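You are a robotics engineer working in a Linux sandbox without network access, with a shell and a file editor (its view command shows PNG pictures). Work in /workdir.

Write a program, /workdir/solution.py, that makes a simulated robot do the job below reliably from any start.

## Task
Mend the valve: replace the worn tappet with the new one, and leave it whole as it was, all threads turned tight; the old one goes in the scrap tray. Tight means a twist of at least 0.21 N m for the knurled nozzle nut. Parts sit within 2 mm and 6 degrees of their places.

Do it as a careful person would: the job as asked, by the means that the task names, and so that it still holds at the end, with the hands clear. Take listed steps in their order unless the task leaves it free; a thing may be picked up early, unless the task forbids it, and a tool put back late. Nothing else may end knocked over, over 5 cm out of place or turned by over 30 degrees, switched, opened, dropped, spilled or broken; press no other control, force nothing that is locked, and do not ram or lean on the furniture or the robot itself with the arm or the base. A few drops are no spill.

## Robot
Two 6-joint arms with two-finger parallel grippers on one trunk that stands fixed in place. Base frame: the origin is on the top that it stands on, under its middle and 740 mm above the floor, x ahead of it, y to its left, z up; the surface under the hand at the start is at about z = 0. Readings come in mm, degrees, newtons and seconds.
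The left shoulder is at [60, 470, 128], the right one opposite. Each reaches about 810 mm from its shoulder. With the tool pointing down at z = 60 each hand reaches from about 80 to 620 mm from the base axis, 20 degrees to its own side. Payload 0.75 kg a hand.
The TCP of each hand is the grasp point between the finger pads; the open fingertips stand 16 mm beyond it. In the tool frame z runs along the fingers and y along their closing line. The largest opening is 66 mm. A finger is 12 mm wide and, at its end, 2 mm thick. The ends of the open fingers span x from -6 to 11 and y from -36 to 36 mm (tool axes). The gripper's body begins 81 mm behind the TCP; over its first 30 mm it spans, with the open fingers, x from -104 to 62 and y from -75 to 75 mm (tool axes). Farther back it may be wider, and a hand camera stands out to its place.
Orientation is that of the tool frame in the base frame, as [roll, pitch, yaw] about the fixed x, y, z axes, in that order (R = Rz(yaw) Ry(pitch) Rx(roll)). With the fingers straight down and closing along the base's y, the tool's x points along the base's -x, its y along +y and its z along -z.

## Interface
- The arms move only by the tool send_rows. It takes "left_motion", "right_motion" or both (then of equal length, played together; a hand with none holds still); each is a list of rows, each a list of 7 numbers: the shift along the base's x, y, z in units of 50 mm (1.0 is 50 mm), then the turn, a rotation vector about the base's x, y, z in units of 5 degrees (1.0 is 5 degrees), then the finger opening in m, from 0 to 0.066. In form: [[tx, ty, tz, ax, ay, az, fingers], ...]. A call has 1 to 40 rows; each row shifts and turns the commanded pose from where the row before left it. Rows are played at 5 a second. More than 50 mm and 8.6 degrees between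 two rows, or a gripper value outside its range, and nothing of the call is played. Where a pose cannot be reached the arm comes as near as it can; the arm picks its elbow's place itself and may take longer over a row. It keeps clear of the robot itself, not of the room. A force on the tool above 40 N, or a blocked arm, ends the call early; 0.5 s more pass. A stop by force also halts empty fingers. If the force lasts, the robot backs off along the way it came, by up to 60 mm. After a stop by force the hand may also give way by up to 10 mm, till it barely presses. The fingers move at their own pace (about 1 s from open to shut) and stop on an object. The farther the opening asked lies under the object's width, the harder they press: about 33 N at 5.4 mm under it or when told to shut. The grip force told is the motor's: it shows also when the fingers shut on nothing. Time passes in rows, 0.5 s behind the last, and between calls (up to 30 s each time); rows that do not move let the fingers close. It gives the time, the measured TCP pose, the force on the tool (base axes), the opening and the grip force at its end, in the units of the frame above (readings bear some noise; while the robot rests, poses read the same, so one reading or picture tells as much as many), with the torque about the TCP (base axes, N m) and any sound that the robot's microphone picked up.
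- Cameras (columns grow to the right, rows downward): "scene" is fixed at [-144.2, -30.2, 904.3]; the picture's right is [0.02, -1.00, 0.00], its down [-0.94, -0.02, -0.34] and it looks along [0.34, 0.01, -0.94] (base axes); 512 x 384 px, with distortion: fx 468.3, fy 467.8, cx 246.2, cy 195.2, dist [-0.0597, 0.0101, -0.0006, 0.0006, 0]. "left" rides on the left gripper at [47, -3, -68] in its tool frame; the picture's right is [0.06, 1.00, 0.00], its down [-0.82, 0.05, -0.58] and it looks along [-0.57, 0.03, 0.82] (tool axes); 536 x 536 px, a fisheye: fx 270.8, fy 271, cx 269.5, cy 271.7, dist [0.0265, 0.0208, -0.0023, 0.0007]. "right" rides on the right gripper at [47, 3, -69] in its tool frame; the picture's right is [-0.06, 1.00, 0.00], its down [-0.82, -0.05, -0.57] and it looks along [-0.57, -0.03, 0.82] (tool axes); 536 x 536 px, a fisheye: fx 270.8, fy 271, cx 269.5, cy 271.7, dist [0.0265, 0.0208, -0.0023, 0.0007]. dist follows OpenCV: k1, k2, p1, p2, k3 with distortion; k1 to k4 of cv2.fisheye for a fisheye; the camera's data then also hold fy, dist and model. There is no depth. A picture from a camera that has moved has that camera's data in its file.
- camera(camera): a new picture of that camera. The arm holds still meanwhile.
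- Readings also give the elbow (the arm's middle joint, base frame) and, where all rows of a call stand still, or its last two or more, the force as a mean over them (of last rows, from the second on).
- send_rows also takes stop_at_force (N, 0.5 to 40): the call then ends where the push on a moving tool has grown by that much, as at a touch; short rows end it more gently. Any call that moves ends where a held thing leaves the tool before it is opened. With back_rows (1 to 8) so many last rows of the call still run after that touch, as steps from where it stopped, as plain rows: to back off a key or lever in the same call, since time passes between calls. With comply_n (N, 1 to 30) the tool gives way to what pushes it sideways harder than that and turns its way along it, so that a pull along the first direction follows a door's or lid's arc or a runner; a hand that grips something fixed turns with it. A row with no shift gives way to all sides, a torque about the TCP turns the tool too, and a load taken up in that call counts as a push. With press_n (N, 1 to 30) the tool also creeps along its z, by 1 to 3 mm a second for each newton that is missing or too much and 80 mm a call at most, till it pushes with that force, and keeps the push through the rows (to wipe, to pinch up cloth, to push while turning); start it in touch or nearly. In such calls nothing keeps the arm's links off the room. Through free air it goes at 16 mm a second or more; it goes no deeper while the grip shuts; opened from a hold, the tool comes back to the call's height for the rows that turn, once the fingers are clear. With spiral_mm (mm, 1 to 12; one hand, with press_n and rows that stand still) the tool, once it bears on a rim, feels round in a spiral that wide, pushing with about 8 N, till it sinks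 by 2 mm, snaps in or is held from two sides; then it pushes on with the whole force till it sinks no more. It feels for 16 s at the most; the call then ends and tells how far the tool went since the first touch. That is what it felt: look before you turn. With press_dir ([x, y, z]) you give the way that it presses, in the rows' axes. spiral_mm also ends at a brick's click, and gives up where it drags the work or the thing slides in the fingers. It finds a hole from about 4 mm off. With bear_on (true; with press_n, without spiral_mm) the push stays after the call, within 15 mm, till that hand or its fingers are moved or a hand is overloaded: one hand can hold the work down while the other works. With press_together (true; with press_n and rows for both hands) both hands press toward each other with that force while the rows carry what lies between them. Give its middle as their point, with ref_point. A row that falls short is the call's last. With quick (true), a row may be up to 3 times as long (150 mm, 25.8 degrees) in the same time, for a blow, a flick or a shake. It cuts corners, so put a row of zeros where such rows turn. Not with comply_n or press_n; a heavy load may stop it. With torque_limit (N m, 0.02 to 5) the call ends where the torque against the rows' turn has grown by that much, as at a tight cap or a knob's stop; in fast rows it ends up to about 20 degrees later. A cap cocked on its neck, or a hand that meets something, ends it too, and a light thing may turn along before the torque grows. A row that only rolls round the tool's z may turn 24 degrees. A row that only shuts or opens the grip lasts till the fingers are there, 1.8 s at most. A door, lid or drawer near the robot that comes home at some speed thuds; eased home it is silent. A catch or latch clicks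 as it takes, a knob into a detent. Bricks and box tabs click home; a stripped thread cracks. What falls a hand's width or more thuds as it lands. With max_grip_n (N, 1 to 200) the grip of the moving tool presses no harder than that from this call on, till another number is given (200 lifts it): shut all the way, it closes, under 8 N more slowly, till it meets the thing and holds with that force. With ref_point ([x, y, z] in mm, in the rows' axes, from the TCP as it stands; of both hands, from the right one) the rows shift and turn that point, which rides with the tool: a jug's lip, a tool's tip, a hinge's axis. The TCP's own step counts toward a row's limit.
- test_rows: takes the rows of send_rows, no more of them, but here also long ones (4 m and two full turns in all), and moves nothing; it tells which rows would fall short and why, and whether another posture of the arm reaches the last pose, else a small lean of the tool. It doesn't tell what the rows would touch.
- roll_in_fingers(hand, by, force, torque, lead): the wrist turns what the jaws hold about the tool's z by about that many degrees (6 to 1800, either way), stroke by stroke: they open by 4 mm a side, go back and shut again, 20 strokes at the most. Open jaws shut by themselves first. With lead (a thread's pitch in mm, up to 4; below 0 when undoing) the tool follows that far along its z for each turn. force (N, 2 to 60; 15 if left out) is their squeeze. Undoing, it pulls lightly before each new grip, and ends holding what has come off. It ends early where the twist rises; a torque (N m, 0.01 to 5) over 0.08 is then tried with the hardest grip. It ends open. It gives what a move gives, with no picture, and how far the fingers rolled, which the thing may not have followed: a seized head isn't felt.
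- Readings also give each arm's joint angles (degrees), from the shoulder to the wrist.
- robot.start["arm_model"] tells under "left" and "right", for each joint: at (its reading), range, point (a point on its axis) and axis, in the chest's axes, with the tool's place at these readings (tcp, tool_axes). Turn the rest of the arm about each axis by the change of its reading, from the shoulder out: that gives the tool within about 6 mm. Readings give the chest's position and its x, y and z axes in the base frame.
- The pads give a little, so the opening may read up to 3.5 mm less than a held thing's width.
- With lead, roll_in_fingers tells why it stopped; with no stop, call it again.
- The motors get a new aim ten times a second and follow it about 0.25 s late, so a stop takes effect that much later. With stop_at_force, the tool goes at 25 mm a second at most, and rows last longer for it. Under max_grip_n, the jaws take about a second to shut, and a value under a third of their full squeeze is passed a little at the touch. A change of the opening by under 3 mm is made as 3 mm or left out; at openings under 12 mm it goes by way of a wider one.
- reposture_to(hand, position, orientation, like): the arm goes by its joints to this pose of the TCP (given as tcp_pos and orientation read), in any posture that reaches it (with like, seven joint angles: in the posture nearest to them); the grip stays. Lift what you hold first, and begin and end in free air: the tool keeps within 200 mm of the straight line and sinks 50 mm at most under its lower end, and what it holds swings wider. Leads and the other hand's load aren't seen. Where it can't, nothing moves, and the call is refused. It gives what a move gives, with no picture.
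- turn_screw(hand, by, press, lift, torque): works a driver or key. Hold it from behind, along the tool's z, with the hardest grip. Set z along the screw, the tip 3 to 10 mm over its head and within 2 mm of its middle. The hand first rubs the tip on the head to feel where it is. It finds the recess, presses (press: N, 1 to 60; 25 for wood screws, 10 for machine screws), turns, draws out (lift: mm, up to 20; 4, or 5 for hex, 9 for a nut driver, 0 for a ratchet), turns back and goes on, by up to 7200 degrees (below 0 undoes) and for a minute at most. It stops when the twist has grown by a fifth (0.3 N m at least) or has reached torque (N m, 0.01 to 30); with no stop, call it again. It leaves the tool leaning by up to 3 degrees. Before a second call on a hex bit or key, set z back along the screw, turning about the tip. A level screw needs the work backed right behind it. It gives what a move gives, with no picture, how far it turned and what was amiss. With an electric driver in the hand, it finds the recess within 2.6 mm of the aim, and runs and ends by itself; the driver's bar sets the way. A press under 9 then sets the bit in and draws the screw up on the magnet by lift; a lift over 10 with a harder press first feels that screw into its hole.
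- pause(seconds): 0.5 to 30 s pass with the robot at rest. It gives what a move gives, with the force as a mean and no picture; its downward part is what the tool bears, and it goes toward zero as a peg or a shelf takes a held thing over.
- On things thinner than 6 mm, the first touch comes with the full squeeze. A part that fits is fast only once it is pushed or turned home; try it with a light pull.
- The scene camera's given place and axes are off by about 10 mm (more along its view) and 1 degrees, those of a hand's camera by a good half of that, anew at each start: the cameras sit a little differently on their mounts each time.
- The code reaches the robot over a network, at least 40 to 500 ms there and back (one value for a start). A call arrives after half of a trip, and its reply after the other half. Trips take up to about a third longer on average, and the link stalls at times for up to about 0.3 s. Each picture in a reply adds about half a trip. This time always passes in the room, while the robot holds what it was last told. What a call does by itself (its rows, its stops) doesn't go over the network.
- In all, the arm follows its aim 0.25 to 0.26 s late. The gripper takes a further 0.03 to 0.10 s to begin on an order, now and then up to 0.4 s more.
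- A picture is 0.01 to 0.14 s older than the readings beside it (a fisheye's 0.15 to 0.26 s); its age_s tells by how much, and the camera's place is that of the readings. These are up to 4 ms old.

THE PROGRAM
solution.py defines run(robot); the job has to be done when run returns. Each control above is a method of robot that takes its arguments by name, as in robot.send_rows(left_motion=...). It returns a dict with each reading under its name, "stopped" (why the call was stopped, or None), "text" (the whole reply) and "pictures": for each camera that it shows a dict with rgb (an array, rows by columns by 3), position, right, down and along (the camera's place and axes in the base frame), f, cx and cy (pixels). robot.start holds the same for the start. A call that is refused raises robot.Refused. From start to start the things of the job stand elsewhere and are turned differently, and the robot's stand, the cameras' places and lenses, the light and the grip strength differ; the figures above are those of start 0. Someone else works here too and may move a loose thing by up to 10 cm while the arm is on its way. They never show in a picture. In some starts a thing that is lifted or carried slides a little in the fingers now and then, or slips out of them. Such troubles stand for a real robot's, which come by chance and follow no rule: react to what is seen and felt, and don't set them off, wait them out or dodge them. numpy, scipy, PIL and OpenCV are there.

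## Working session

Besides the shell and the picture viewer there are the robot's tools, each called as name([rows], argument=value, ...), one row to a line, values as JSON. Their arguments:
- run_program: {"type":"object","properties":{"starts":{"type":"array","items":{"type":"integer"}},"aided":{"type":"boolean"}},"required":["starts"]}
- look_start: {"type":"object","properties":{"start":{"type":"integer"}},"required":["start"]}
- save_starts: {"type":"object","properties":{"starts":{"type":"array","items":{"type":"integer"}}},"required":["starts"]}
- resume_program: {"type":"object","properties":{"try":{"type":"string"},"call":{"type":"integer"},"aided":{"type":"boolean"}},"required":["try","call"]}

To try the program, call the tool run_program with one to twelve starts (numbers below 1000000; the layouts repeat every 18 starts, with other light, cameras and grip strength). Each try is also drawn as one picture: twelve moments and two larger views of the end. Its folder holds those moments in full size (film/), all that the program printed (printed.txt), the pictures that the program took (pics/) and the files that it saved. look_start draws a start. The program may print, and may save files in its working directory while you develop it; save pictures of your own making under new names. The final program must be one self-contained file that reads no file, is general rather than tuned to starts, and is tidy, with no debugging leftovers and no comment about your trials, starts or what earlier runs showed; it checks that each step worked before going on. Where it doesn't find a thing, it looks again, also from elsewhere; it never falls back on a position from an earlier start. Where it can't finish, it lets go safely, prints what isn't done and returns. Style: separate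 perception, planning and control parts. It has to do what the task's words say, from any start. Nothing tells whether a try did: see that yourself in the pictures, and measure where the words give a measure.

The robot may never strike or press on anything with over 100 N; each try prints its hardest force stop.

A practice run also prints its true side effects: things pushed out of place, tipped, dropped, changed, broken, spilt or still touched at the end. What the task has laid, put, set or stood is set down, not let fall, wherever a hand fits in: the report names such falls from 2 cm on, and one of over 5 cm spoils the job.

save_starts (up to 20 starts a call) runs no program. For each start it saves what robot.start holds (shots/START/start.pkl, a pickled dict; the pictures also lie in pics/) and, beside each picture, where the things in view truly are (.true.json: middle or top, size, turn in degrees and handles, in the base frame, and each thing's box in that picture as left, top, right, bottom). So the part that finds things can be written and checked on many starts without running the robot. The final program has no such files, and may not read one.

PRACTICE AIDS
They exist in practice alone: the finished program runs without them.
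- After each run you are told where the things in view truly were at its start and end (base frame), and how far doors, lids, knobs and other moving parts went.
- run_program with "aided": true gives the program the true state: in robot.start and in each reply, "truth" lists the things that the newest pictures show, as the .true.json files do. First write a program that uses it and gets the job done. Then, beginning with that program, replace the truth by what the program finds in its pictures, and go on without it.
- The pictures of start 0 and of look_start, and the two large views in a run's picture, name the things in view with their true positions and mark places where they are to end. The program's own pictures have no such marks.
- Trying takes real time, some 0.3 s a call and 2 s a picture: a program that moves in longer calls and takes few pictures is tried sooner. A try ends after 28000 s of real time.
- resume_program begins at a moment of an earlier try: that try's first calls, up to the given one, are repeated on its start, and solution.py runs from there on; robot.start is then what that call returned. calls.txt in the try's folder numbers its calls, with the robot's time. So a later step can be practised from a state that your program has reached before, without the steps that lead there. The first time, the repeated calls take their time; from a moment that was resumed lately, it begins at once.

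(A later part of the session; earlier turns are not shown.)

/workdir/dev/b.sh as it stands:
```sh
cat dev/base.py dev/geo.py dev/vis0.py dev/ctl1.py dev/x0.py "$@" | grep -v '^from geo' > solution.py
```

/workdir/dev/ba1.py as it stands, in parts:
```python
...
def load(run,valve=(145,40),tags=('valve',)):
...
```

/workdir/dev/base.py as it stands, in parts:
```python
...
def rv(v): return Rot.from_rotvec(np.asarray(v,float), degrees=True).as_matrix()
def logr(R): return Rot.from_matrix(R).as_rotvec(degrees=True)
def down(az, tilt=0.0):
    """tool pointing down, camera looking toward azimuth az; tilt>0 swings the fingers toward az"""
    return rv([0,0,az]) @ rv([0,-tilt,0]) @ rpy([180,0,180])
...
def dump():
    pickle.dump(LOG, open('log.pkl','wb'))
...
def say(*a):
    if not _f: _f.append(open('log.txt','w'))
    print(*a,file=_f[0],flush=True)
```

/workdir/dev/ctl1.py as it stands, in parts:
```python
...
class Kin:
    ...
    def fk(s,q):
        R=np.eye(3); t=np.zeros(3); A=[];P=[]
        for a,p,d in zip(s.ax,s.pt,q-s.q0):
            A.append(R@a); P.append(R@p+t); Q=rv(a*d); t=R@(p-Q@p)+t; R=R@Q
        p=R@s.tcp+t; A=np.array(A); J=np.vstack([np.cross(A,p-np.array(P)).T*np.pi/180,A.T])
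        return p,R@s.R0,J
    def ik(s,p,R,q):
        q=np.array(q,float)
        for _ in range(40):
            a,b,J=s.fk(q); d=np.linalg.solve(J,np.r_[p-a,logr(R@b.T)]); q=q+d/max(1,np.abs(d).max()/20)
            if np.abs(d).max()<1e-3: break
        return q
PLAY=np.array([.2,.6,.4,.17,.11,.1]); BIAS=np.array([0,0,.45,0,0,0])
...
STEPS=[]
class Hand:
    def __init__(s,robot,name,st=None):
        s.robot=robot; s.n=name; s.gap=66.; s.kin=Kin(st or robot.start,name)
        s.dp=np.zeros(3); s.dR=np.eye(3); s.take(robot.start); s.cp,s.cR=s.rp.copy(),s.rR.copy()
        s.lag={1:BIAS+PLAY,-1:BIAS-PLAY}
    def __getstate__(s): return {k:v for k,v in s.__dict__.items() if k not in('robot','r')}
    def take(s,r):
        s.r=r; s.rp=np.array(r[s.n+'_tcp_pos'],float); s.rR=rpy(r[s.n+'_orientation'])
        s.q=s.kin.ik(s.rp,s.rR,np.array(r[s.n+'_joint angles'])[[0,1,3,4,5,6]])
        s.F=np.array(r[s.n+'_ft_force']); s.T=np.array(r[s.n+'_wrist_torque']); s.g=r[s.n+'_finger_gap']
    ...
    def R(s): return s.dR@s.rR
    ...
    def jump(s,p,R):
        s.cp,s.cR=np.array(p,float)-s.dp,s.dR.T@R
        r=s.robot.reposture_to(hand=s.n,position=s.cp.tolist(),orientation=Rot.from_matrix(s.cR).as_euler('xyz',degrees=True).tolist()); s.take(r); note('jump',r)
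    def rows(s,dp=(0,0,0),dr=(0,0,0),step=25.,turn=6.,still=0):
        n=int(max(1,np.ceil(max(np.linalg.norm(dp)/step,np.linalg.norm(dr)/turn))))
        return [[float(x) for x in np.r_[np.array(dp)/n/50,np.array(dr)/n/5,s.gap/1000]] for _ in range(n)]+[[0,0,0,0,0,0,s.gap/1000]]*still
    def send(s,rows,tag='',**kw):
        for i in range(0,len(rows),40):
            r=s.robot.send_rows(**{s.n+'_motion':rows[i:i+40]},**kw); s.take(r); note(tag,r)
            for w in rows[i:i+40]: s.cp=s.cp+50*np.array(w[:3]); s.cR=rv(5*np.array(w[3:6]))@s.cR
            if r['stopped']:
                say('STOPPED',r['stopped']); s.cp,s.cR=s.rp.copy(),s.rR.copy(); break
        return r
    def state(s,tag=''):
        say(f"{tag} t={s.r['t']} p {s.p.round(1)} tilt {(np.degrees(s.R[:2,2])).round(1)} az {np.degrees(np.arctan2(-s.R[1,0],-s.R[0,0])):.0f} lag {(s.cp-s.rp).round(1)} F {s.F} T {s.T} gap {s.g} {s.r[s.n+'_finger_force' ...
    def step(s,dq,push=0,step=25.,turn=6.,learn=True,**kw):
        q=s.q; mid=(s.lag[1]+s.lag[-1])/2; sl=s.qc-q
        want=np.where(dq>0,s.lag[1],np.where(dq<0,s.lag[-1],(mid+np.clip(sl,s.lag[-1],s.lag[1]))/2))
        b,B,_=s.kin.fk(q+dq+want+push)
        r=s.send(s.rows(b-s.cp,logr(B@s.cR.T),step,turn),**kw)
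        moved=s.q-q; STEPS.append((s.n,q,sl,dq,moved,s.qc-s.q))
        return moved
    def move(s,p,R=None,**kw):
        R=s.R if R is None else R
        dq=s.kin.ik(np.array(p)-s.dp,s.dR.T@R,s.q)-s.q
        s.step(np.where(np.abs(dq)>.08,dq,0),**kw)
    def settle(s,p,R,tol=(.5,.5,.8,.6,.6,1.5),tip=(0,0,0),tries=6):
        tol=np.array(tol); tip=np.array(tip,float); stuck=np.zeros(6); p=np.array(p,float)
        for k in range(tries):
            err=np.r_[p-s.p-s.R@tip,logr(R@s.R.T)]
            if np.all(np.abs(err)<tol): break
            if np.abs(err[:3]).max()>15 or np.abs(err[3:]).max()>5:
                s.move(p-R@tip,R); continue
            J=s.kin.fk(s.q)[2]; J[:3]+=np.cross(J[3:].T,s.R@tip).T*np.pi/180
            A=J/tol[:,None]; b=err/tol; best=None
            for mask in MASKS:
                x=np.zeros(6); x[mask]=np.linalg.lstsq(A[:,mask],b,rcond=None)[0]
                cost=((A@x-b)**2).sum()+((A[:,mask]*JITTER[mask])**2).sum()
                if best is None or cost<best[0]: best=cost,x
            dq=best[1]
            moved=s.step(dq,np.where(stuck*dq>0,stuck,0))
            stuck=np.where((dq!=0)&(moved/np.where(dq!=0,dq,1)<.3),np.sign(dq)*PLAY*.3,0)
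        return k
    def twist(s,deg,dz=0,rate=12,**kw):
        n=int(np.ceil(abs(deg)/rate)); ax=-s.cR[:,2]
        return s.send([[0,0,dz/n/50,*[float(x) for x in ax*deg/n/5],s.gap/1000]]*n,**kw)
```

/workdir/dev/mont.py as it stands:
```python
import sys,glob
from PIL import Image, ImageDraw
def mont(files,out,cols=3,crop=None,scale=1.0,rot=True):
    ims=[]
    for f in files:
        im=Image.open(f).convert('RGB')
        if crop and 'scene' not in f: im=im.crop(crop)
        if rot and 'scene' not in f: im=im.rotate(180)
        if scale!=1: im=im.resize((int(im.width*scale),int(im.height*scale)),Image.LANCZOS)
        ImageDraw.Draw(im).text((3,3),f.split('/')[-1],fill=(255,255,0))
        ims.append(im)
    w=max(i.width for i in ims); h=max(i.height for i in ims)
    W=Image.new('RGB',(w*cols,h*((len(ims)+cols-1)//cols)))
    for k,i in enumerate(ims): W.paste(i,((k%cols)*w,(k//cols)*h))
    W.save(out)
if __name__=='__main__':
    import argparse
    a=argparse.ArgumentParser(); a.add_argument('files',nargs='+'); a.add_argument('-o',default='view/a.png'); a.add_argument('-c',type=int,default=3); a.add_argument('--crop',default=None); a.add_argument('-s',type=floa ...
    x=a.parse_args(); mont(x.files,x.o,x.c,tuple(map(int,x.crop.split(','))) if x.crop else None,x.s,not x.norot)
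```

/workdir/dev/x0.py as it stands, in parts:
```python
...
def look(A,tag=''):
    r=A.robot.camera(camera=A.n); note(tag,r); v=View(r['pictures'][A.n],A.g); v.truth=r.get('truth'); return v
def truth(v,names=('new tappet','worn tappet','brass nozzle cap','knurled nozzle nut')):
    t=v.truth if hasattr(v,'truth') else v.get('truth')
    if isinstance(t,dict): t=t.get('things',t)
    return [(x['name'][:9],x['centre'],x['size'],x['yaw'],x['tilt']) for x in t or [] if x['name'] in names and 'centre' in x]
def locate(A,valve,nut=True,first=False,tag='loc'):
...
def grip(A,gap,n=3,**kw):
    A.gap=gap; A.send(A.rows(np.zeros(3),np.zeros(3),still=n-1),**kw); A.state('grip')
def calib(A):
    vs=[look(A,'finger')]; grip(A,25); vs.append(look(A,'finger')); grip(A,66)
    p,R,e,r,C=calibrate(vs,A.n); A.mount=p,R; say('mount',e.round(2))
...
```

View /workdir/runs/010_start0/film.png

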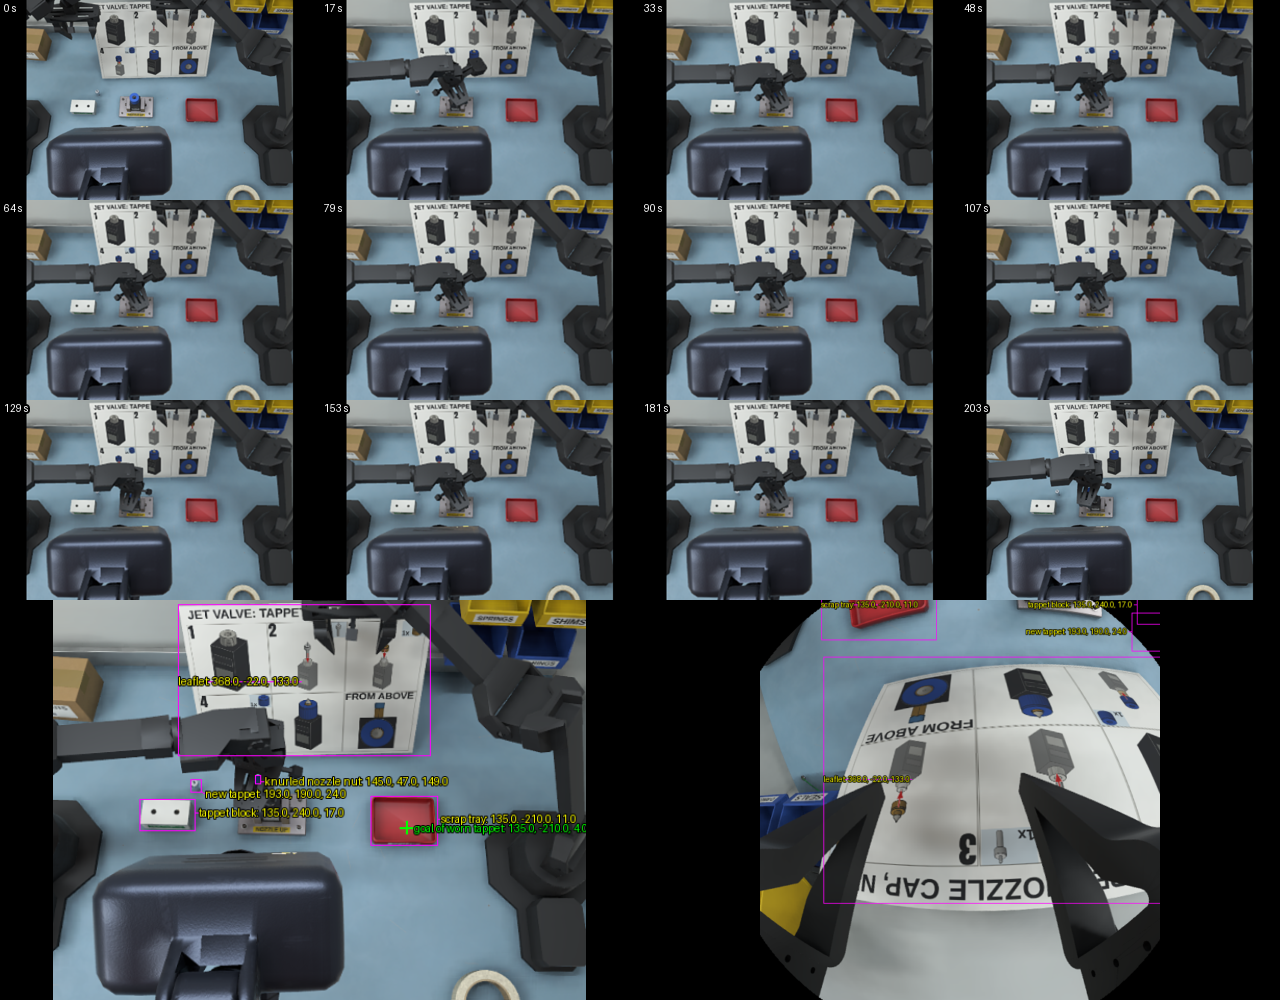

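```bash
cd /workdir; cut -c1-175 runs/010_start0/log.txt | grep '^grip\|^at nut' | sed -n 3,15p; python3 dev/mont.py runs/010_start0/pics/030_left.png runs/010_start0/pics/186_left.png runs/010_start0/pics/199_left.png --crop 130,100,410,440 -s 1.8 -c 3
```

```text
grip t=16.7 p [144.5  42.3 141.9] tilt [-0.3  0.6] az -60 lag [-0.3 -0.4  9.3] F [ 1.1 -6.   0.8] T [ 0.14 -0.05  0.01] gap 44.9 0.0 
at nut t=25.4 p [144.7  44.2 102.7] tilt [-0.3  1.2] az -60 lag [-0.3 -3.8  7.3] F [-2.   5.2 -0.7] T [-0.12 -0.07 -0.01] gap 44.9 0.1 
at nut t=31.3 p [144.6  41.7 101.7] tilt [-0.4  0.6] az -60 lag [ 0.2 -0.6 10.7] F [ 0.6 -5.4  0.6] T [ 0.15 -0.06 -0.03] gap 44.9 0.1 
grip t=32.7 p [143.8  41.5 101.4] tilt [-0.2  0.5] az -60 lag [ 1.  -0.4 11. ] F [ 1.7 -8.1  0. ] T [ 0.09  0.25 -0.05] gap 32.0 33.4 
grip t=39.0 p [144.4  41.2 103.2] tilt [-0.3  0.4] az 80 lag [ 0.4 -0.1 11.7] F [ 2.  -6.2 -1.4] T [-0.13 -0.08 -0.03] gap 42.8 0.2 
at nut t=46.9 p [144.4  43.5 103.6] tilt [-0.5  1.3] az -60 lag [ 0.6 -3.1  6.4] F [-1.2  7.1 -0.7] T [-0.12 -0.04 -0.03] gap 42.8 0.0 
grip t=48.2 p [142.8  43.2 104.1] tilt [-0.6  1.5] az -60 lag [ 2.2 -2.8  5.9] F [-1.3  6.1 -0.8] T [-0.18 -0.08 -0.05] gap 30.9 32.8 
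grip t=54.5 p [144.2  39.9 106. ] tilt [-0.6  1.2] az 80 lag [0.8 0.5 6.5] F [-1.  -2.1  0.5] T [-0.13 -0.02  0.05] gap 42.8 0.0 
at nut t=62.3 p [144.9  44.2 103.2] tilt [-0.1  1.2] az -60 lag [ 0.7 -3.5  7.9] F [-1.3  7.2 -0.6] T [-0.11  0.02 -0.01] gap 42.8 0.0 
grip t=63.7 p [143.   43.5 103.9] tilt [-0.3  1.2] az -60 lag [ 2.6 -2.8  7.2] F [-2.1  5.3  0.2] T [-0.16 -0.08 -0.02] gap 30.9 33.2 
grip t=70.0 p [144.6  41.  102.1] tilt [-0.1  1.5] az 80 lag [ 1.  -0.3 11.5] F [ 0.5 -5.3  0.4] T [-0.08  0.04  0.01] gap 42.8 0.0 
at nut t=78.0 p [145.1  41.9 102.2] tilt [-0.2  0.8] az -60 lag [-0.1 -1.1 11.2] F [ 1.7 -6.   1.1] T [0.16 0.01 0.  ] gap 42.8 0.2 
grip t=79.3 p [143.3  41.7 101.5] tilt [-0.3  0.7] az -60 lag [ 1.7 -0.9 11.9] F [ 0.1 -7.7  2.1] T [0.22 0.14 0.03] gap 31.6 33.4 
```

View /workdir/view/a.png

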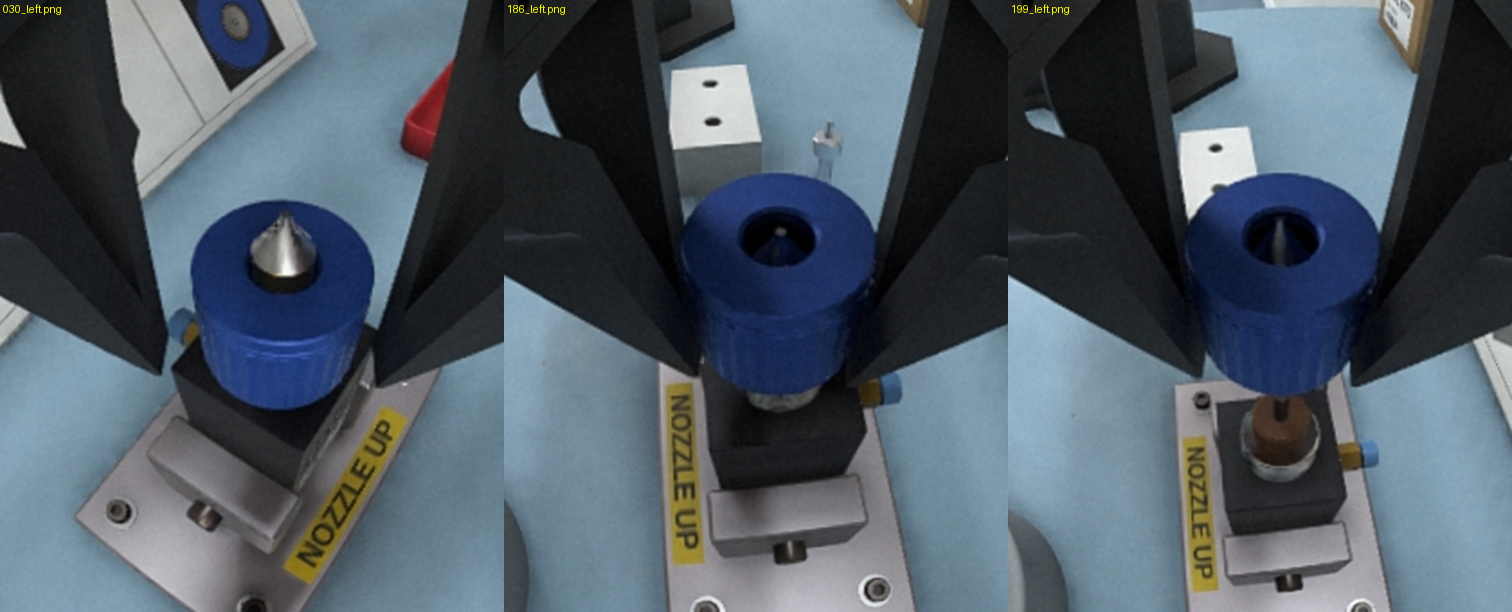

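```bash
cd /workdir; cat > dev/e9.py <<'E'
def run(robot):
    np.set_printoptions(suppress=True,linewidth=200)
    rng=np.random.default_rng(1); D=[]
    L=Hand(robot,'left'); Rr=Hand(robot,'right')
    def rec(A,tag): D.append((A.n,tag,A.r['t'],A.qc,A.q,A.F,A.T,A.cp.copy(),A.rp.copy()))
    def go(A,p,R,tag,**kw):
        A.send(A.rows(np.array(p)-A.cp,logr(R@A.cR.T),**kw)); rec(A,tag)
    def probe(A,p,R):
        go(A,p,R,'go')
        for dz in (30,-30,30,-30): go(A,A.cp+[0,0,dz],R,'z',step=10)
        A.take(robot.pause(seconds=5)); rec(A,'pause')
        q0=A.qc
        for amp in (3,-3,3,-3,0,1.5,-1.5,1.2,-1.2,.9,-.9,.6,-.6,0):
            b,B,_=A.kin.fk(q0+amp*np.array([1,1,-1,1,1,1])*np.array([.5,1,1,.5,.5,.5])); go(A,b,B,'j%g'%amp)
        for k in range(24):
            b,B,_=A.kin.fk(q0+(min(k,12)-max(k-12,0)*2+1)*.15*np.array([1,1,-1,1,1,1])*np.array([.5,1,1,.5,.5,.5])); go(A,b,B,'ramp')
    L.move([200,200,290]); L.jump([145,100,200],down(0)); probe(L,[145,40,170],down(0)); probe(L,[60,230,120],down(0))
    go(L,[200,300,250],down(0),'go')
    Rr.move([250,-150,290]); Rr.jump([145,-100,220],down(0)); probe(Rr,[145,40,170],down(0)); probe(Rr,[135,-210,90],down(0))
    pickle.dump(D,open('lag.pkl','wb'))
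E
sh dev/b.sh dev/e9.py
```

```text
(no output)
```

run_program(starts=[0,4,11], aided=true)

```text
start 0: the program ran to its end; ended at 207 s after 181 calls; force stops 0; side effects: none; picture: runs/011_start0/film.png
truly, at the start (base frame, mm): new tappet middle [193.0, 190.0, 24.0], turned 178.0 degrees; brass nozzle cap middle [145.0, 40.0, 109.0], turned -90.0 degrees; knurled nozzle nut middle [145.0, 40.0, 98.0], turned -90.0 degrees; scrap tray top [135.0, -210.0, 4.0], turned -90.0 degrees; leaflet middle [368.0, -22.0, 133.0], turned -87.0 degrees; tappet block middle [135.0, 240.0, 17.0], turned -90.0 degrees; scrap tray middle [135.0, -210.0, 11.0], turned -90.0 degrees; seal kit carton middle [395.0, 500.0, 43.0], turned -94.0 degrees
truly, at the end (base frame, mm): new tappet middle [193.0, 190.0, 24.0], turned 178.0 degrees; brass nozzle cap middle [145.0, 40.0, 109.0], turned -90.0 degrees; knurled nozzle nut middle [145.0, 40.0, 98.0], turned -90.0 degrees; scrap tray top [135.0, -210.0, 4.0], turned -90.0 degrees; scrap tray middle [135.0, -210.0, 11.0], turned -90.0 degrees; tappet block middle [135.0, 240.0, 17.0], turned -90.0 degrees; leaflet middle [368.0, -22.0, 133.0], turned -87.0 degrees; seal kit carton middle [395.0, 500.0, 43.0], turned -94.0 degrees; masking tape middle [-192.0, -340.0, 13.0], turned -92.0 degrees

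start 4: the program ran to its end; ended at 175 s after 181 calls; force stops 0; side effects: none; picture: runs/011_start4/film.png
truly, at the start (base frame, mm): new tappet middle [22.0, 172.0, 24.0], turned 94.0 degrees; brass nozzle cap middle [145.0, 40.0, 109.0], turned -90.0 degrees; knurled nozzle nut middle [145.0, 40.0, 98.0], turned -90.0 degrees; scrap tray top [135.0, -210.0, 4.0], turned -90.0 degrees; leaflet middle [322.0, 5.0, 133.0], turned -92.0 degrees; tappet block middle [135.0, 240.0, 17.0], turned -90.0 degrees; scrap tray middle [135.0, -210.0, 11.0], turned -90.0 degrees; seal kit carton middle [395.0, 500.0, 43.0], turned -94.0 degrees
truly, at the end (base frame, mm): new tappet middle [22.0, 172.0, 24.0], turned 94.0 degrees; brass nozzle cap middle [145.0, 40.0, 109.0], turned -90.0 degrees; knurled nozzle nut middle [145.0, 40.0, 98.0], turned -90.0 degrees; scrap tray top [135.0, -210.0, 4.0], turned -90.0 degrees; scrap tray middle [135.0, -210.0, 11.0], turned -90.0 degrees; tappet block middle [135.0, 240.0, 17.0], turned -90.0 degrees; leaflet middle [322.0, 5.0, 133.0], turned -92.0 degrees; seal kit carton middle [395.0, 500.0, 43.0], turned -94.0 degrees

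start 11: the program ran to its end; ended at 187 s after 181 calls; force stops 0; side effects: none; picture: runs/011_start11/film.png
truly, at the start (base frame, mm): new tappet middle [142.0, 155.0, 24.0], turned -91.0 degrees; brass nozzle cap middle [145.0, 40.0, 109.0], turned -90.0 degrees; knurled nozzle nut middle [145.0, 40.0, 98.0], turned -90.0 degrees; scrap tray top [135.0, -210.0, 4.0], turned -90.0 degrees; leaflet middle [367.0, 48.0, 133.0], turned -91.0 degrees; scrap tray middle [135.0, -210.0, 11.0], turned -90.0 degrees; tappet block middle [135.0, 240.0, 17.0], turned -90.0 degrees; seal kit carton middle [395.0, 500.0, 43.0], turned -94.0 degrees
truly, at the end (base frame, mm): new tappet middle [142.0, 155.0, 24.0], turned -91.0 degrees; brass nozzle cap middle [145.0, 40.0, 109.0], turned -90.0 degrees; knurled nozzle nut middle [145.0, 40.0, 98.0], turned -90.0 degrees; scrap tray top [135.0, -210.0, 4.0], turned -90.0 degrees; scrap tray middle [135.0, -210.0, 11.0], turned -90.0 degrees; tappet block middle [135.0, 240.0, 17.0], turned -90.0 degrees; leaflet middle [367.0, 48.0, 133.0], turned -91.0 degrees; seal kit carton middle [395.0, 500.0, 43.0], turned -94.0 degrees; masking tape middle [-192.0, -340.0, 13.0], turned -92.0 degrees
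```

```bash
cd /workdir; python3 -c "import matplotlib; print(matplotlib.__version__)"; cat > dev/t4.py <<'E'
import pickle,numpy as np,sys
np.set_printoptions(suppress=True,linewidth=200,precision=2)
for st in (0,4,11):
    D=pickle.load(open(f'runs/011_start{st}/lag.pkl','rb'))
    idx=[i for i,d in enumerate(D) if d[1]=='j3'][::2]
    for i in idx:
        a=D[i+2][3]-D[i+2][4]; b=D[i+3][3]-D[i+3][4]
        z=D[i+13][3]-D[i+13][4]
        print(st,D[i][0][0],D[i][7].round(0),'mid',(a+b)/2,'half',np.abs(a-b)/2,'dither end',z-(a+b)/2)
D=pickle.load(open('runs/011_start0/lag.pkl','rb'))
for d in D[:44]: print(d[1],d[3]-D[5][3],d[3]-d[4],d[5])
E
python3 dev/t4.py
```

```text
0 l [130.  28. 162.] mid [ 0.06 -0.94 -0.57  0.05  0.12  0.1 ] half [0.04 0.87 0.7  0.32 0.39 0.06] dither end [ 0.13  0.05 -0.11  0.04 -0.06 -0.02]
0 l [ 49. 219. 122.] mid [ 0.09 -0.42 -0.53  0.02  0.13 -0.02] half [0.08 0.53 0.53 0.34 0.26 0.23] dither end [-0.02 -0.04 -0.09 -0.02 -0.05  0.29]
0 r [127.  48. 158.] mid [-0.02 -0.89 -0.92 -0.03  0.07  0.03] half [0.   1.   0.64 0.18 0.27 0.17] dither end [ 0.13 -0.    0.26  0.05  0.17  0.19]
0 r [ 126. -197.   89.] mid [-0.07 -0.48 -0.4   0.06 -0.06 -0.05] half [0.26 0.65 0.61 0.17 0.35 0.37] dither end [ 0.13  0.25 -0.37 -0.05  0.33  0.31]
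4 l [130.  28. 162.] mid [-0.16 -1.31  0.08  0.14 -0.38 -0.18] half [0.02 0.71 0.43 0.29 0.12 0.07] dither end [ 0.33  0.51 -0.73  0.01  0.54  0.23]
4 l [ 49. 219. 122.] mid [-0.07 -0.47 -0.56 -0.08  0.21 -0.23] half [0.44 0.5  0.6  0.12 0.36 0.48] dither end [ 0.2   0.43 -0.21 -0.02  0.    0.41]
4 r [127.  48. 158.] mid [ 0.16 -1.55  0.45 -0.23 -0.63  0.13] half [0.   0.76 0.23 0.31 0.03 0.32] dither end [ 0.    0.45 -0.65  0.29  0.43  0.04]
4 r [ 126. -197.   89.] mid [-0.07 -0.46 -0.41  0.18 -0.09  0.09] half [0.28 0.44 0.5  0.22 0.3  0.37] dither end [ 0.34 -0.15 -0.17 -0.04  0.17  0.21]
11 l [130.  28. 162.] mid [-0.06 -0.86 -0.61  0.14  0.15 -0.08] half [0.01 0.84 0.56 0.33 0.24 0.34] dither end [ 0.2  -0.04  0.1  -0.18 -0.08  0.23]
11 l [ 49. 219. 122.] mid [ 0.   -0.58 -0.35  0.08 -0.09 -0.03] half [0.03 0.53 0.59 0.39 0.41 0.16] dither end [ 0.12  0.22 -0.28 -0.08  0.18  0.05]
11 r [127.  48. 158.] mid [ 0.08 -1.18 -0.36 -0.1  -0.07  0.12] half [0.07 1.12 0.83 0.21 0.49 0.2 ] dither end [ 0.07  0.38 -0.35  0.43  0.21 -0.04]
11 r [ 126. -197.   89.] mid [ 0.03 -0.48 -0.47 -0.04  0.09  0.25] half [0.05 0.59 0.49 0.48 0.26 0.14] dither end [ 0.15  0.03 -0.36 -0.14  0.31  0.52]
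go [-0. -0.  0.  0. -0. -0.] [ 0.25 -0.12 -1.03 -0.23 -0.23  0.48] [-0.6  6.4 -1.9]
z [-0.   -0.32 -5.27 -0.    5.59  0.  ] [ 0.16 -0.58 -0.97 -0.23  0.18  0.27] [-1.8  4.9 -3.2]
z [-0. -0.  0.  0. -0. -0.] [ 0.18 -0.22 -0.27 -0.18 -0.15  0.3 ] [ 0.3 -1.2  2.9]
z [-0.   -0.32 -5.27 -0.    5.59  0.  ] [ 0.2  -0.58 -1.11 -0.23  0.32  0.31] [-1.1  4.2 -3.3]
z [-0. -0.  0.  0. -0. -0.] [ 0.19 -0.3  -0.04 -0.2  -0.21  0.31] [ 1.5 -0.6  2.6]
pause [0. 0. 0. 0. 0. 0.] [ 0.16 -0.35 -0.28 -0.16 -0.12  0.28] [0.2 0.3 2.4]
j3 [ 1.5  3.  -3.   1.5  1.5  1.5] [-0.03 -0.12 -1.19  0.28  0.47  0.33] [-1.4  6.9 -3.1]
j-3 [-1.5 -3.   3.  -1.5 -1.5 -1.5] [-0.09 -1.82  0.07 -0.16 -0.17 -0.06] [ 2.5 -8.   1. ]
j3 [ 1.5  3.  -3.   1.5  1.5  1.5] [ 0.02 -0.06 -1.27  0.37  0.51  0.16] [-0.9  7.4 -2.3]
j-3 [-1.5 -3.   3.  -1.5 -1.5 -1.5] [ 0.1  -1.81  0.14 -0.26 -0.27  0.03] [ 1.  -8.7  0.8]
j0 [-0. -0.  0. -0.  0. -0.] [-0.01 -0.2  -0.94  0.2   0.16  0.17] [-0.7  7.3 -2.5]
j1.5 [ 0.75  1.5  -1.5   0.75  0.75  0.75] [ 0.   -0.32 -0.78  0.35  0.15  0.06] [-1.   7.4 -2. ]
j-1.5 [-0.75 -1.5   1.5  -0.75 -0.75 -0.75] [-0.03 -1.8   0.09 -0.17 -0.35 -0.3 ] [ 1.3 -9.4  2. ]
j1.2 [ 0.6  1.2 -1.2  0.6  0.6  0.6] [ 0.12 -0.04 -1.13  0.17  0.26  0.17] [-0.8  7.5 -2.4]
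j-1.2 [-0.6 -1.2  1.2 -0.6 -0.6 -0.6] [-0.09 -1.77 -0.03 -0.02 -0.11 -0.26] [ 1.3 -9.4  1. ]
j0.9 [ 0.45  0.9  -0.9   0.45  0.45  0.45] [ 0.14 -0.1  -1.21  0.1   0.37  0.18] [-0.7  6.7 -2.8]
j-0.9 [-0.45 -0.9   0.9  -0.45 -0.45 -0.45] [-0.08 -1.86  0.07 -0.21 -0.35 -0.21] [ 2.  -8.8  1.5]
j0.6 [ 0.3  0.6 -0.6  0.3  0.3  0.3] [ 0.03 -0.3  -1.3   0.39  0.39  0.02] [-0.7  5.4 -2.4]
j-0.6 [-0.3 -0.6  0.6 -0.3 -0.3 -0.3] [-0.11 -1.51 -0.03 -0.1  -0.25 -0.24] [ 1.1 -7.8  2.1]
j0 [-0. -0.  0. -0. -0. -0.] [ 0.18 -0.89 -0.68  0.1   0.06  0.07] [ 0.9 -0.9 -0.9]
ramp [ 0.07  0.15 -0.15  0.07  0.07  0.07] [ 0.15 -0.64 -0.98  0.15  0.28  0.04] [-0.7  2.6 -2.2]
ramp [ 0.15  0.3  -0.3   0.15  0.15  0.15] [ 0.14 -0.52 -1.07  0.23  0.32  0.13] [-0.2  0.9  0. ]
ramp [ 0.22  0.45 -0.45  0.23  0.22  0.22] [ 0.12 -0.41 -1.11  0.3   0.34  0.01] [-0.8  4.9 -1.8]
ramp [ 0.3  0.6 -0.6  0.3  0.3  0.3] [ 0.15 -0.37 -0.6   0.27 -0.16  0.16] [-0.8  6.8 -3.1]
ramp [ 0.37  0.75 -0.75  0.37  0.37  0.38] [ 0.06 -0.33 -0.79  0.36 -0.04  0.06] [-1.4  5.9 -0.9]
ramp [ 0.45  0.9  -0.9   0.45  0.45  0.45] [-0.02 -0.28 -0.85  0.34  0.04 -0.  ] [-0.8  6.8 -2.5]
ramp [ 0.53  1.05 -1.05  0.52  0.53  0.53] [ 0.09 -0.43 -0.63 -0.    0.06  0.15] [-1.8  6.4 -3. ]
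ramp [ 0.6  1.2 -1.2  0.6  0.6  0.6] [ 0.16 -0.3  -0.75  0.07  0.12  0.22] [-1.9  5.6 -2.2]
ramp [ 0.67  1.35 -1.35  0.68  0.67  0.67] [ 0.17 -0.16 -0.85  0.15  0.17  0.23] [-0.4  5.  -0.8]
ramp [ 0.75  1.5  -1.5   0.75  0.75  0.75] [ 0.11 -0.12 -1.11  0.24  0.36  0.18] [-1.5  8.  -1.9]
ramp [ 0.83  1.65 -1.65  0.82  0.82  0.83] [ 0.17 -0.01 -1.19  0.31  0.4   0.24] [-0.5  7.  -2.3]
ramp [ 0.9  1.8 -1.8  0.9  0.9  0.9] [ 0.14 -0.12 -1.09  0.    0.32  0.15] [-0.6  7.5 -1.6]
ramp [ 0.98  1.95 -1.95  0.97  0.97  0.98] [ 0.23 -0.07 -1.13  0.06  0.48  0.24] [-1.5  4.8 -1.1]
ramp [ 0.83  1.65 -1.65  0.82  0.82  0.83] [ 0.08 -0.38 -0.72 -0.09  0.23  0.09] [-1.6  6.2 -1.6]
ramp [ 0.67  1.35 -1.35  0.68  0.67  0.67] [-0.02 -0.64 -0.52 -0.24  0.14 -0.  ] [-0.7  1.3  0.2]
ramp [ 0.53  1.05 -1.05  0.53  0.52  0.52] [-0.11 -1.02 -0.09 -0.17 -0.12 -0.03] [ 0.5 -1.9  1. ]
ramp [ 0.38  0.75 -0.75  0.37  0.37  0.38] [-0.09 -1.27  0.15 -0.31 -0.27 -0.  ] [-0.4 -0.9 -1.3]
ramp [ 0.23  0.45 -0.45  0.22  0.22  0.23] [-0.05 -1.54  0.03 -0.34 -0.1   0.03] [ 2.1 -6.6  0.9]
ramp [ 0.07  0.15 -0.15  0.07  0.07  0.07] [ 0.04 -1.83  0.23 -0.46 -0.27  0.11] [ 1.4 -8.   1.6]
ramp [-0.07 -0.15  0.15 -0.08 -0.08 -0.07] [-0.06 -1.69 -0.24 -0.14  0.11 -0.05] [ 0.9 -9.9  1.2]
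ramp [-0.22 -0.45  0.45 -0.22 -0.23 -0.22] [-0.01 -1.84 -0.11 -0.28 -0.02  0.01] [ 1.4 -9.7  0.4]
ramp [-0.38 -0.75  0.75 -0.37 -0.38 -0.38] [ 0.08 -1.93  0.11 -0.44 -0.21  0.09] [ 1.8 -7.7  0.2]
ramp [-0.52 -1.05  1.05 -0.52 -0.53 -0.52] [-0.06 -1.98  0.13 -0.1  -0.23 -0.01] [ 1.8 -8.9  0.9]
ramp [-0.67 -1.35  1.35 -0.67 -0.68 -0.67] [-0.01 -1.91  0.08 -0.19 -0.18 -0.17] [ 1.5 -9.   1.6]Traceback (most recent call last):
  File "<string>", line 1, in <module>
    import matplotlib; print(matplotlib.__version__)
    ^^^^^^^^^^^^^^^^^
ModuleNotFoundError: No module named 'matplotlib'
```

```bash
cd /workdir; python3 - <<'E'
s=open('dev/ctl1.py').read()
a=s.index('    def step(s,dq'); b=s.index('    def settle(')
new='''    def lagmodel(s,q):
        p,_,J=s.kin.fk(q); reach=abs(J[2,1])*180/np.pi
        return np.array([0,-.0021*reach,-.52,0,0,0]),np.array([.13,.12+.0016*reach,.55,.22,.25,.2])
    def path(s,qs,push=0,**kw):
        """qs: joint waypoints after the present one"""
        q=s.q; b,w=s.lagmodel(q); side=np.clip((s.qc-q-b-s.trim)/w,-1,1); sl=s.qc-q
        Q=np.vstack([q,qs]); rows=[]; cp,cR=s.cp,s.cR
        for k in range(1,len(Q)):
            ahead=Q[min(k+2,len(Q)-1)]-Q[max(k-1,0)]
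            side=np.where(np.abs(ahead)>1e-6,np.sign(ahead),side*.5)
            b,w=s.lagmodel(Q[k]); p,R,_=s.kin.fk(Q[k]+b+s.trim+side*w+push)
            rows+=s.rows(p-cp,logr(R@cR.T),45,8); cp,cR=p,R
        r=s.send(rows,**kw); moved=s.q-q
        STEPS.append((s.n,q,sl,Q[-1]-q,moved,s.qc-s.q,b,w))
        if not r['stopped'] and s.free:
            s.trim+=np.where(np.abs(moved)>.2,.25,0)*np.clip(s.qc-s.q-b-s.trim-np.sign(moved)*w,-.5,.5)*[0,1,1,0,0,0]
        return moved
    def move(s,p,R=None,step=25.,turn=6.,**kw):
        R=s.R if R is None else R; p1,R1=np.array(p)-s.dp,s.dR.T@R; dr=logr(R1@s.rR.T)
        n=int(max(1,np.ceil(max(np.linalg.norm(p1-s.rp)/step,np.linalg.norm(dr)/turn)))); qs=[s.q]
        for k in range(1,n+1): qs.append(s.kin.ik(s.rp+(p1-s.rp)*k/n,rv(dr*k/n)@s.rR,qs[-1]))
        qs=np.array(qs); qs=np.where(np.ptp(qs,axis=0)>.1,qs,s.q)
        return s.path(qs[1:],**kw)
'''
s=s[:a]+new+s[b:]
s=s.replace("moved=s.step(dq,np.where(stuck*dq>0,stuck,0))","moved=s.path([s.q+dq],np.where(stuck*dq>0,stuck,0))")
s=s.replace("stuck=np.where((dq!=0)&(moved/np.where(dq!=0,dq,1)<.3),np.sign(dq)*PLAY*.3,0)","stuck=np.where((dq!=0)&(moved/np.where(dq!=0,dq,1)<.3),np.where(stuck*dq>0,stuck,0)+np.sign(dq)*.1,0)")
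s=s.replace("s.lag={1:BIAS+PLAY,-1:BIAS-PLAY}","s.trim=np.zeros(6); s.free=True")
s=s.replace("if k not in('robot','r')","if k not in('robot','r','kin')")
s=s.replace("        return k\n","        else: k+=1\n        return k\n")
open('dev/ctl1.py','w').write(s)
E
cat > dev/e10.py <<'E'
def run(robot):
    np.set_printoptions(suppress=True,linewidth=200,precision=2)
    rng=np.random.default_rng(1)
    L=Hand(robot,'left'); Rr=Hand(robot,'right')
    def probe(A,p,R):
        p=np.array(p,float); A.move(p,R); E=[];N=[];G=[]
        for i in range(6):
            t=p+rng.uniform(-4,4,3); N.append(A.settle(t,R,tol=(.4,.4,.8,.7,.7,2),tries=8)); E.append(A.p-t)
            sg=1 if i%2 else -1
            for k in range(1,4):
                A.move(t+[0,0,sg*5*k],R,step=2.5); G.append(A.p-t-[0,0,sg*5*k])
        say(A.n,p,N,'settled rms',np.sqrt((np.array(E)**2).mean(0)),'glide rms',np.sqrt((np.array(G)**2).mean(0)),'max',np.abs(G).max(0),'trim',A.trim)
    L.move([200,200,290]); L.jump([145,100,200],down(0)); probe(L,[145,40,170],down(0)); probe(L,[60,230,120],down(0))
    L.move([200,300,250],down(0))
    Rr.move([250,-150,290]); Rr.jump([145,-100,220],down(0)); probe(Rr,[145,40,170],down(0)); probe(Rr,[135,-210,90],down(0))
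    pickle.dump(STEPS,open('steps.pkl','wb'))
E
sh dev/b.sh dev/e10.py
```

```text
(no output)
```

run_program(starts=[0,4], aided=true)

```text
start 0: the program ran to its end; ended at 199 s after 182 calls; force stops 0; side effects: none; picture: runs/012_start0/film.png
truly, at the start (base frame, mm): new tappet middle [193.0, 190.0, 24.0], turned 178.0 degrees; brass nozzle cap middle [145.0, 40.0, 109.0], turned -90.0 degrees; knurled nozzle nut middle [145.0, 40.0, 98.0], turned -90.0 degrees; scrap tray top [135.0, -210.0, 4.0], turned -90.0 degrees; leaflet middle [368.0, -22.0, 133.0], turned -87.0 degrees; tappet block middle [135.0, 240.0, 17.0], turned -90.0 degrees; scrap tray middle [135.0, -210.0, 11.0], turned -90.0 degrees; seal kit carton middle [395.0, 500.0, 43.0], turned -94.0 degrees
truly, at the end (base frame, mm): new tappet middle [193.0, 190.0, 24.0], turned 178.0 degrees; brass nozzle cap middle [145.0, 40.0, 109.0], turned -90.0 degrees; knurled nozzle nut middle [145.0, 40.0, 98.0], turned -90.0 degrees; scrap tray top [135.0, -210.0, 4.0], turned -90.0 degrees; scrap tray middle [135.0, -210.0, 11.0], turned -90.0 degrees; tappet block middle [135.0, 240.0, 17.0], turned -90.0 degrees; leaflet middle [368.0, -22.0, 133.0], turned -87.0 degrees; seal kit carton middle [395.0, 500.0, 43.0], turned -94.0 degrees; masking tape middle [-192.0, -340.0, 13.0], turned -92.0 degrees

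start 4: the program ran to its end; ended at 195 s after 218 calls; force stops 0; side effects: none; picture: runs/012_start4/film.png
truly, at the start (base frame, mm): new tappet middle [22.0, 172.0, 24.0], turned 94.0 degrees; brass nozzle cap middle [145.0, 40.0, 109.0], turned -90.0 degrees; knurled nozzle nut middle [145.0, 40.0, 98.0], turned -90.0 degrees; scrap tray top [135.0, -210.0, 4.0], turned -90.0 degrees; leaflet middle [322.0, 5.0, 133.0], turned -92.0 degrees; tappet block middle [135.0, 240.0, 17.0], turned -90.0 degrees; scrap tray middle [135.0, -210.0, 11.0], turned -90.0 degrees; seal kit carton middle [395.0, 500.0, 43.0], turned -94.0 degrees
truly, at the end (base frame, mm): new tappet middle [22.0, 172.0, 24.0], turned 94.0 degrees; brass nozzle cap middle [145.0, 40.0, 109.0], turned -90.0 degrees; knurled nozzle nut middle [145.0, 40.0, 98.0], turned -90.0 degrees; scrap tray top [135.0, -210.0, 4.0], turned -90.0 degrees; scrap tray middle [135.0, -210.0, 11.0], turned -90.0 degrees; tappet block middle [135.0, 240.0, 17.0], turned -90.0 degrees; leaflet middle [322.0, 5.0, 133.0], turned -92.0 degrees; seal kit carton middle [395.0, 500.0, 43.0], turned -94.0 degrees
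```

```bash
cd /workdir; cat runs/012_start*/log.txt
```

```text
left [145.  40. 170.] [3, 3, 8, 2, 6, 3] settled rms [0.25 0.25 0.64] glide rms [0.76 0.36 1.4 ] max [1.64 0.83 2.55] trim [ 0.   -0.13  0.15  0.    0.    0.  ]
left [ 60. 230. 120.] [4, 2, 8, 2, 8, 5] settled rms [0.4  0.22 0.29] glide rms [0.56 0.56 1.04] max [1.03 1.07 1.49] trim [0.   0.05 0.06 0.   0.   0.  ]
right [145.  40. 170.] [7, 6, 1, 3, 3, 4] settled rms [0.25 0.25 0.31] glide rms [0.79 0.48 1.44] max [1.82 1.06 2.98] trim [ 0.    0.   -0.18  0.    0.    0.  ]
right [ 135. -210.   90.] [3, 4, 4, 1, 4, 7] settled rms [0.28 0.18 0.41] glide rms [0.51 0.7  0.96] max [0.97 1.51 1.82] trim [ 0.   -0.05  0.3   0.    0.    0.  ]
left [145.  40. 170.] [8, 4, 4, 2, 8, 1] settled rms [0.55 0.45 0.55] glide rms [0.62 0.43 1.77] max [1.08 0.83 3.7 ] trim [ 0.   -0.12  0.22  0.    0.    0.  ]
left [ 60. 230. 120.] [8, 3, 8, 2, 4, 8] settled rms [0.16 0.38 0.21] glide rms [0.81 1.1  1.04] max [1.89 2.77 2.49] trim [0.   0.33 0.17 0.   0.   0.  ]
right [145.  40. 170.] [7, 8, 6, 6, 8, 8] settled rms [0.22 0.35 2.48] glide rms [0.63 0.61 1.95] max [1.7  1.16 3.27] trim [ 0.   -0.17 -0.03  0.    0.    0.  ]
right [ 135. -210.   90.] [8, 3, 8, 4, 8, 3] settled rms [0.29 0.37 0.35] glide rms [0.56 1.3  1.11] max [1.49 2.22 2.24] trim [ 0.   -0.07  0.08  0.    0.    0.  ]
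```

```bash
cd /workdir; cat >> dev/x0.py <<'E'
def part(r,name): return [(x['centre'],x['yaw'],x['tilt']) for x in (r['truth'] if isinstance(r,dict) else r.truth) if name in x['name']]
def save(*H): pickle.dump([h.__getstate__() for h in H],open('state.pkl','wb')); dump()
def restore(robot,run):
    H=[]; st=pickle.load(open(f'/workdir/runs/{run}/start.pkl','rb'))
    for d in pickle.load(open(f'/workdir/runs/{run}/state.pkl','rb')):
        h=Hand(robot,d['n'],st); h.__dict__.update(d); h.take(robot.start); H.append(h)
    pickle.dump(st,open('start.pkl','wb'))
    return H
def begin(robot):
    np.set_printoptions(suppress=True,linewidth=200,precision=2)
    if 'arm_model' in robot.start: pickle.dump(robot.start,open('start.pkl','wb'))
def slide(A,p,R,step=5.):
    p=np.array(p,float); z0=A.p[2]; n=int(np.ceil(abs(p[2]-z0)/step))
    for k in range(1,n+1): A.move([p[0],p[1],z0+(p[2]-z0)*k/n],R,step=2.5)
E
cat > dev/e11.py <<'E'
def run(robot):
    begin(robot)
    L=Hand(robot,'left'); V=np.array([145.,40]); R=down(-85)
    try:
        L.move([200,200,290]); L.jump([145,100,200],down(0)); calib(L)
        L.move([145,40,170],down(0)); locate(L,V,first=True)
        L.settle([*V,148],R); locate(L,V)
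        grip(L,45); slide(L,[*V,108],R,step=20); locate(L,V)
        for i in range(14):
            z=108+i*.7
            L.settle([*V,z],R,tol=(.7,.7,1,1,1,3),tries=4); L.state('at nut')
            grip(L,0,n=2); L.free=False
            r=L.twist(165,.7); L.state('turned'); say(part(r,'nut'))
            if i>=7:
                z0=L.p[2]; L.move([*V,z+9],down(80),step=3); L.state('pull'); say(part(L.r,'nut'),part(L.r,'cap'))
                if L.F[2]>-8: break
                L.move([*V,z],down(80))
            grip(L,43,n=1); L.free=True
            L.twist(-165,rate=22)
        L.free=True
        for k in range(8):
            L.move([*V,z+14+5*k],down(80),step=2.5); L.state('lift'); say(part(L.r,'nut'),part(L.r,'cap'))
        v=look(L,'off'); say(truth(v))
    finally: save(L)
E
sh dev/b.sh dev/e11.py
```

```text
(no output)
```

run_program(starts=[0], aided=true)

```text
start 0: the program ran to its end; ended at 131 s after 88 calls; force stops 0; side effects: valve nut is still touched; picture: runs/013_start0/film.png
truly, at the start (base frame, mm): new tappet middle [193.0, 190.0, 24.0], turned 178.0 degrees; brass nozzle cap middle [145.0, 40.0, 109.0], turned -90.0 degrees; knurled nozzle nut middle [145.0, 40.0, 98.0], turned -90.0 degrees; scrap tray top [135.0, -210.0, 4.0], turned -90.0 degrees; leaflet middle [368.0, -22.0, 133.0], turned -87.0 degrees; tappet block middle [135.0, 240.0, 17.0], turned -90.0 degrees; scrap tray middle [135.0, -210.0, 11.0], turned -90.0 degrees; seal kit carton middle [395.0, 500.0, 43.0], turned -94.0 degrees
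truly, at the end (base frame, mm): new tappet middle [193.0, 190.0, 24.0], turned 178.0 degrees; brass nozzle cap middle [145.0, 41.0, 109.0], turned -91.0 degrees; knurled nozzle nut middle [145.0, 43.0, 154.0], turned -43.0 degrees; scrap tray top [135.0, -210.0, 4.0], turned -90.0 degrees; leaflet middle [368.0, -22.0, 133.0], turned -87.0 degrees; tappet block middle [135.0, 240.0, 17.0], turned -90.0 degrees; scrap tray middle [135.0, -210.0, 11.0], turned -90.0 degrees
```

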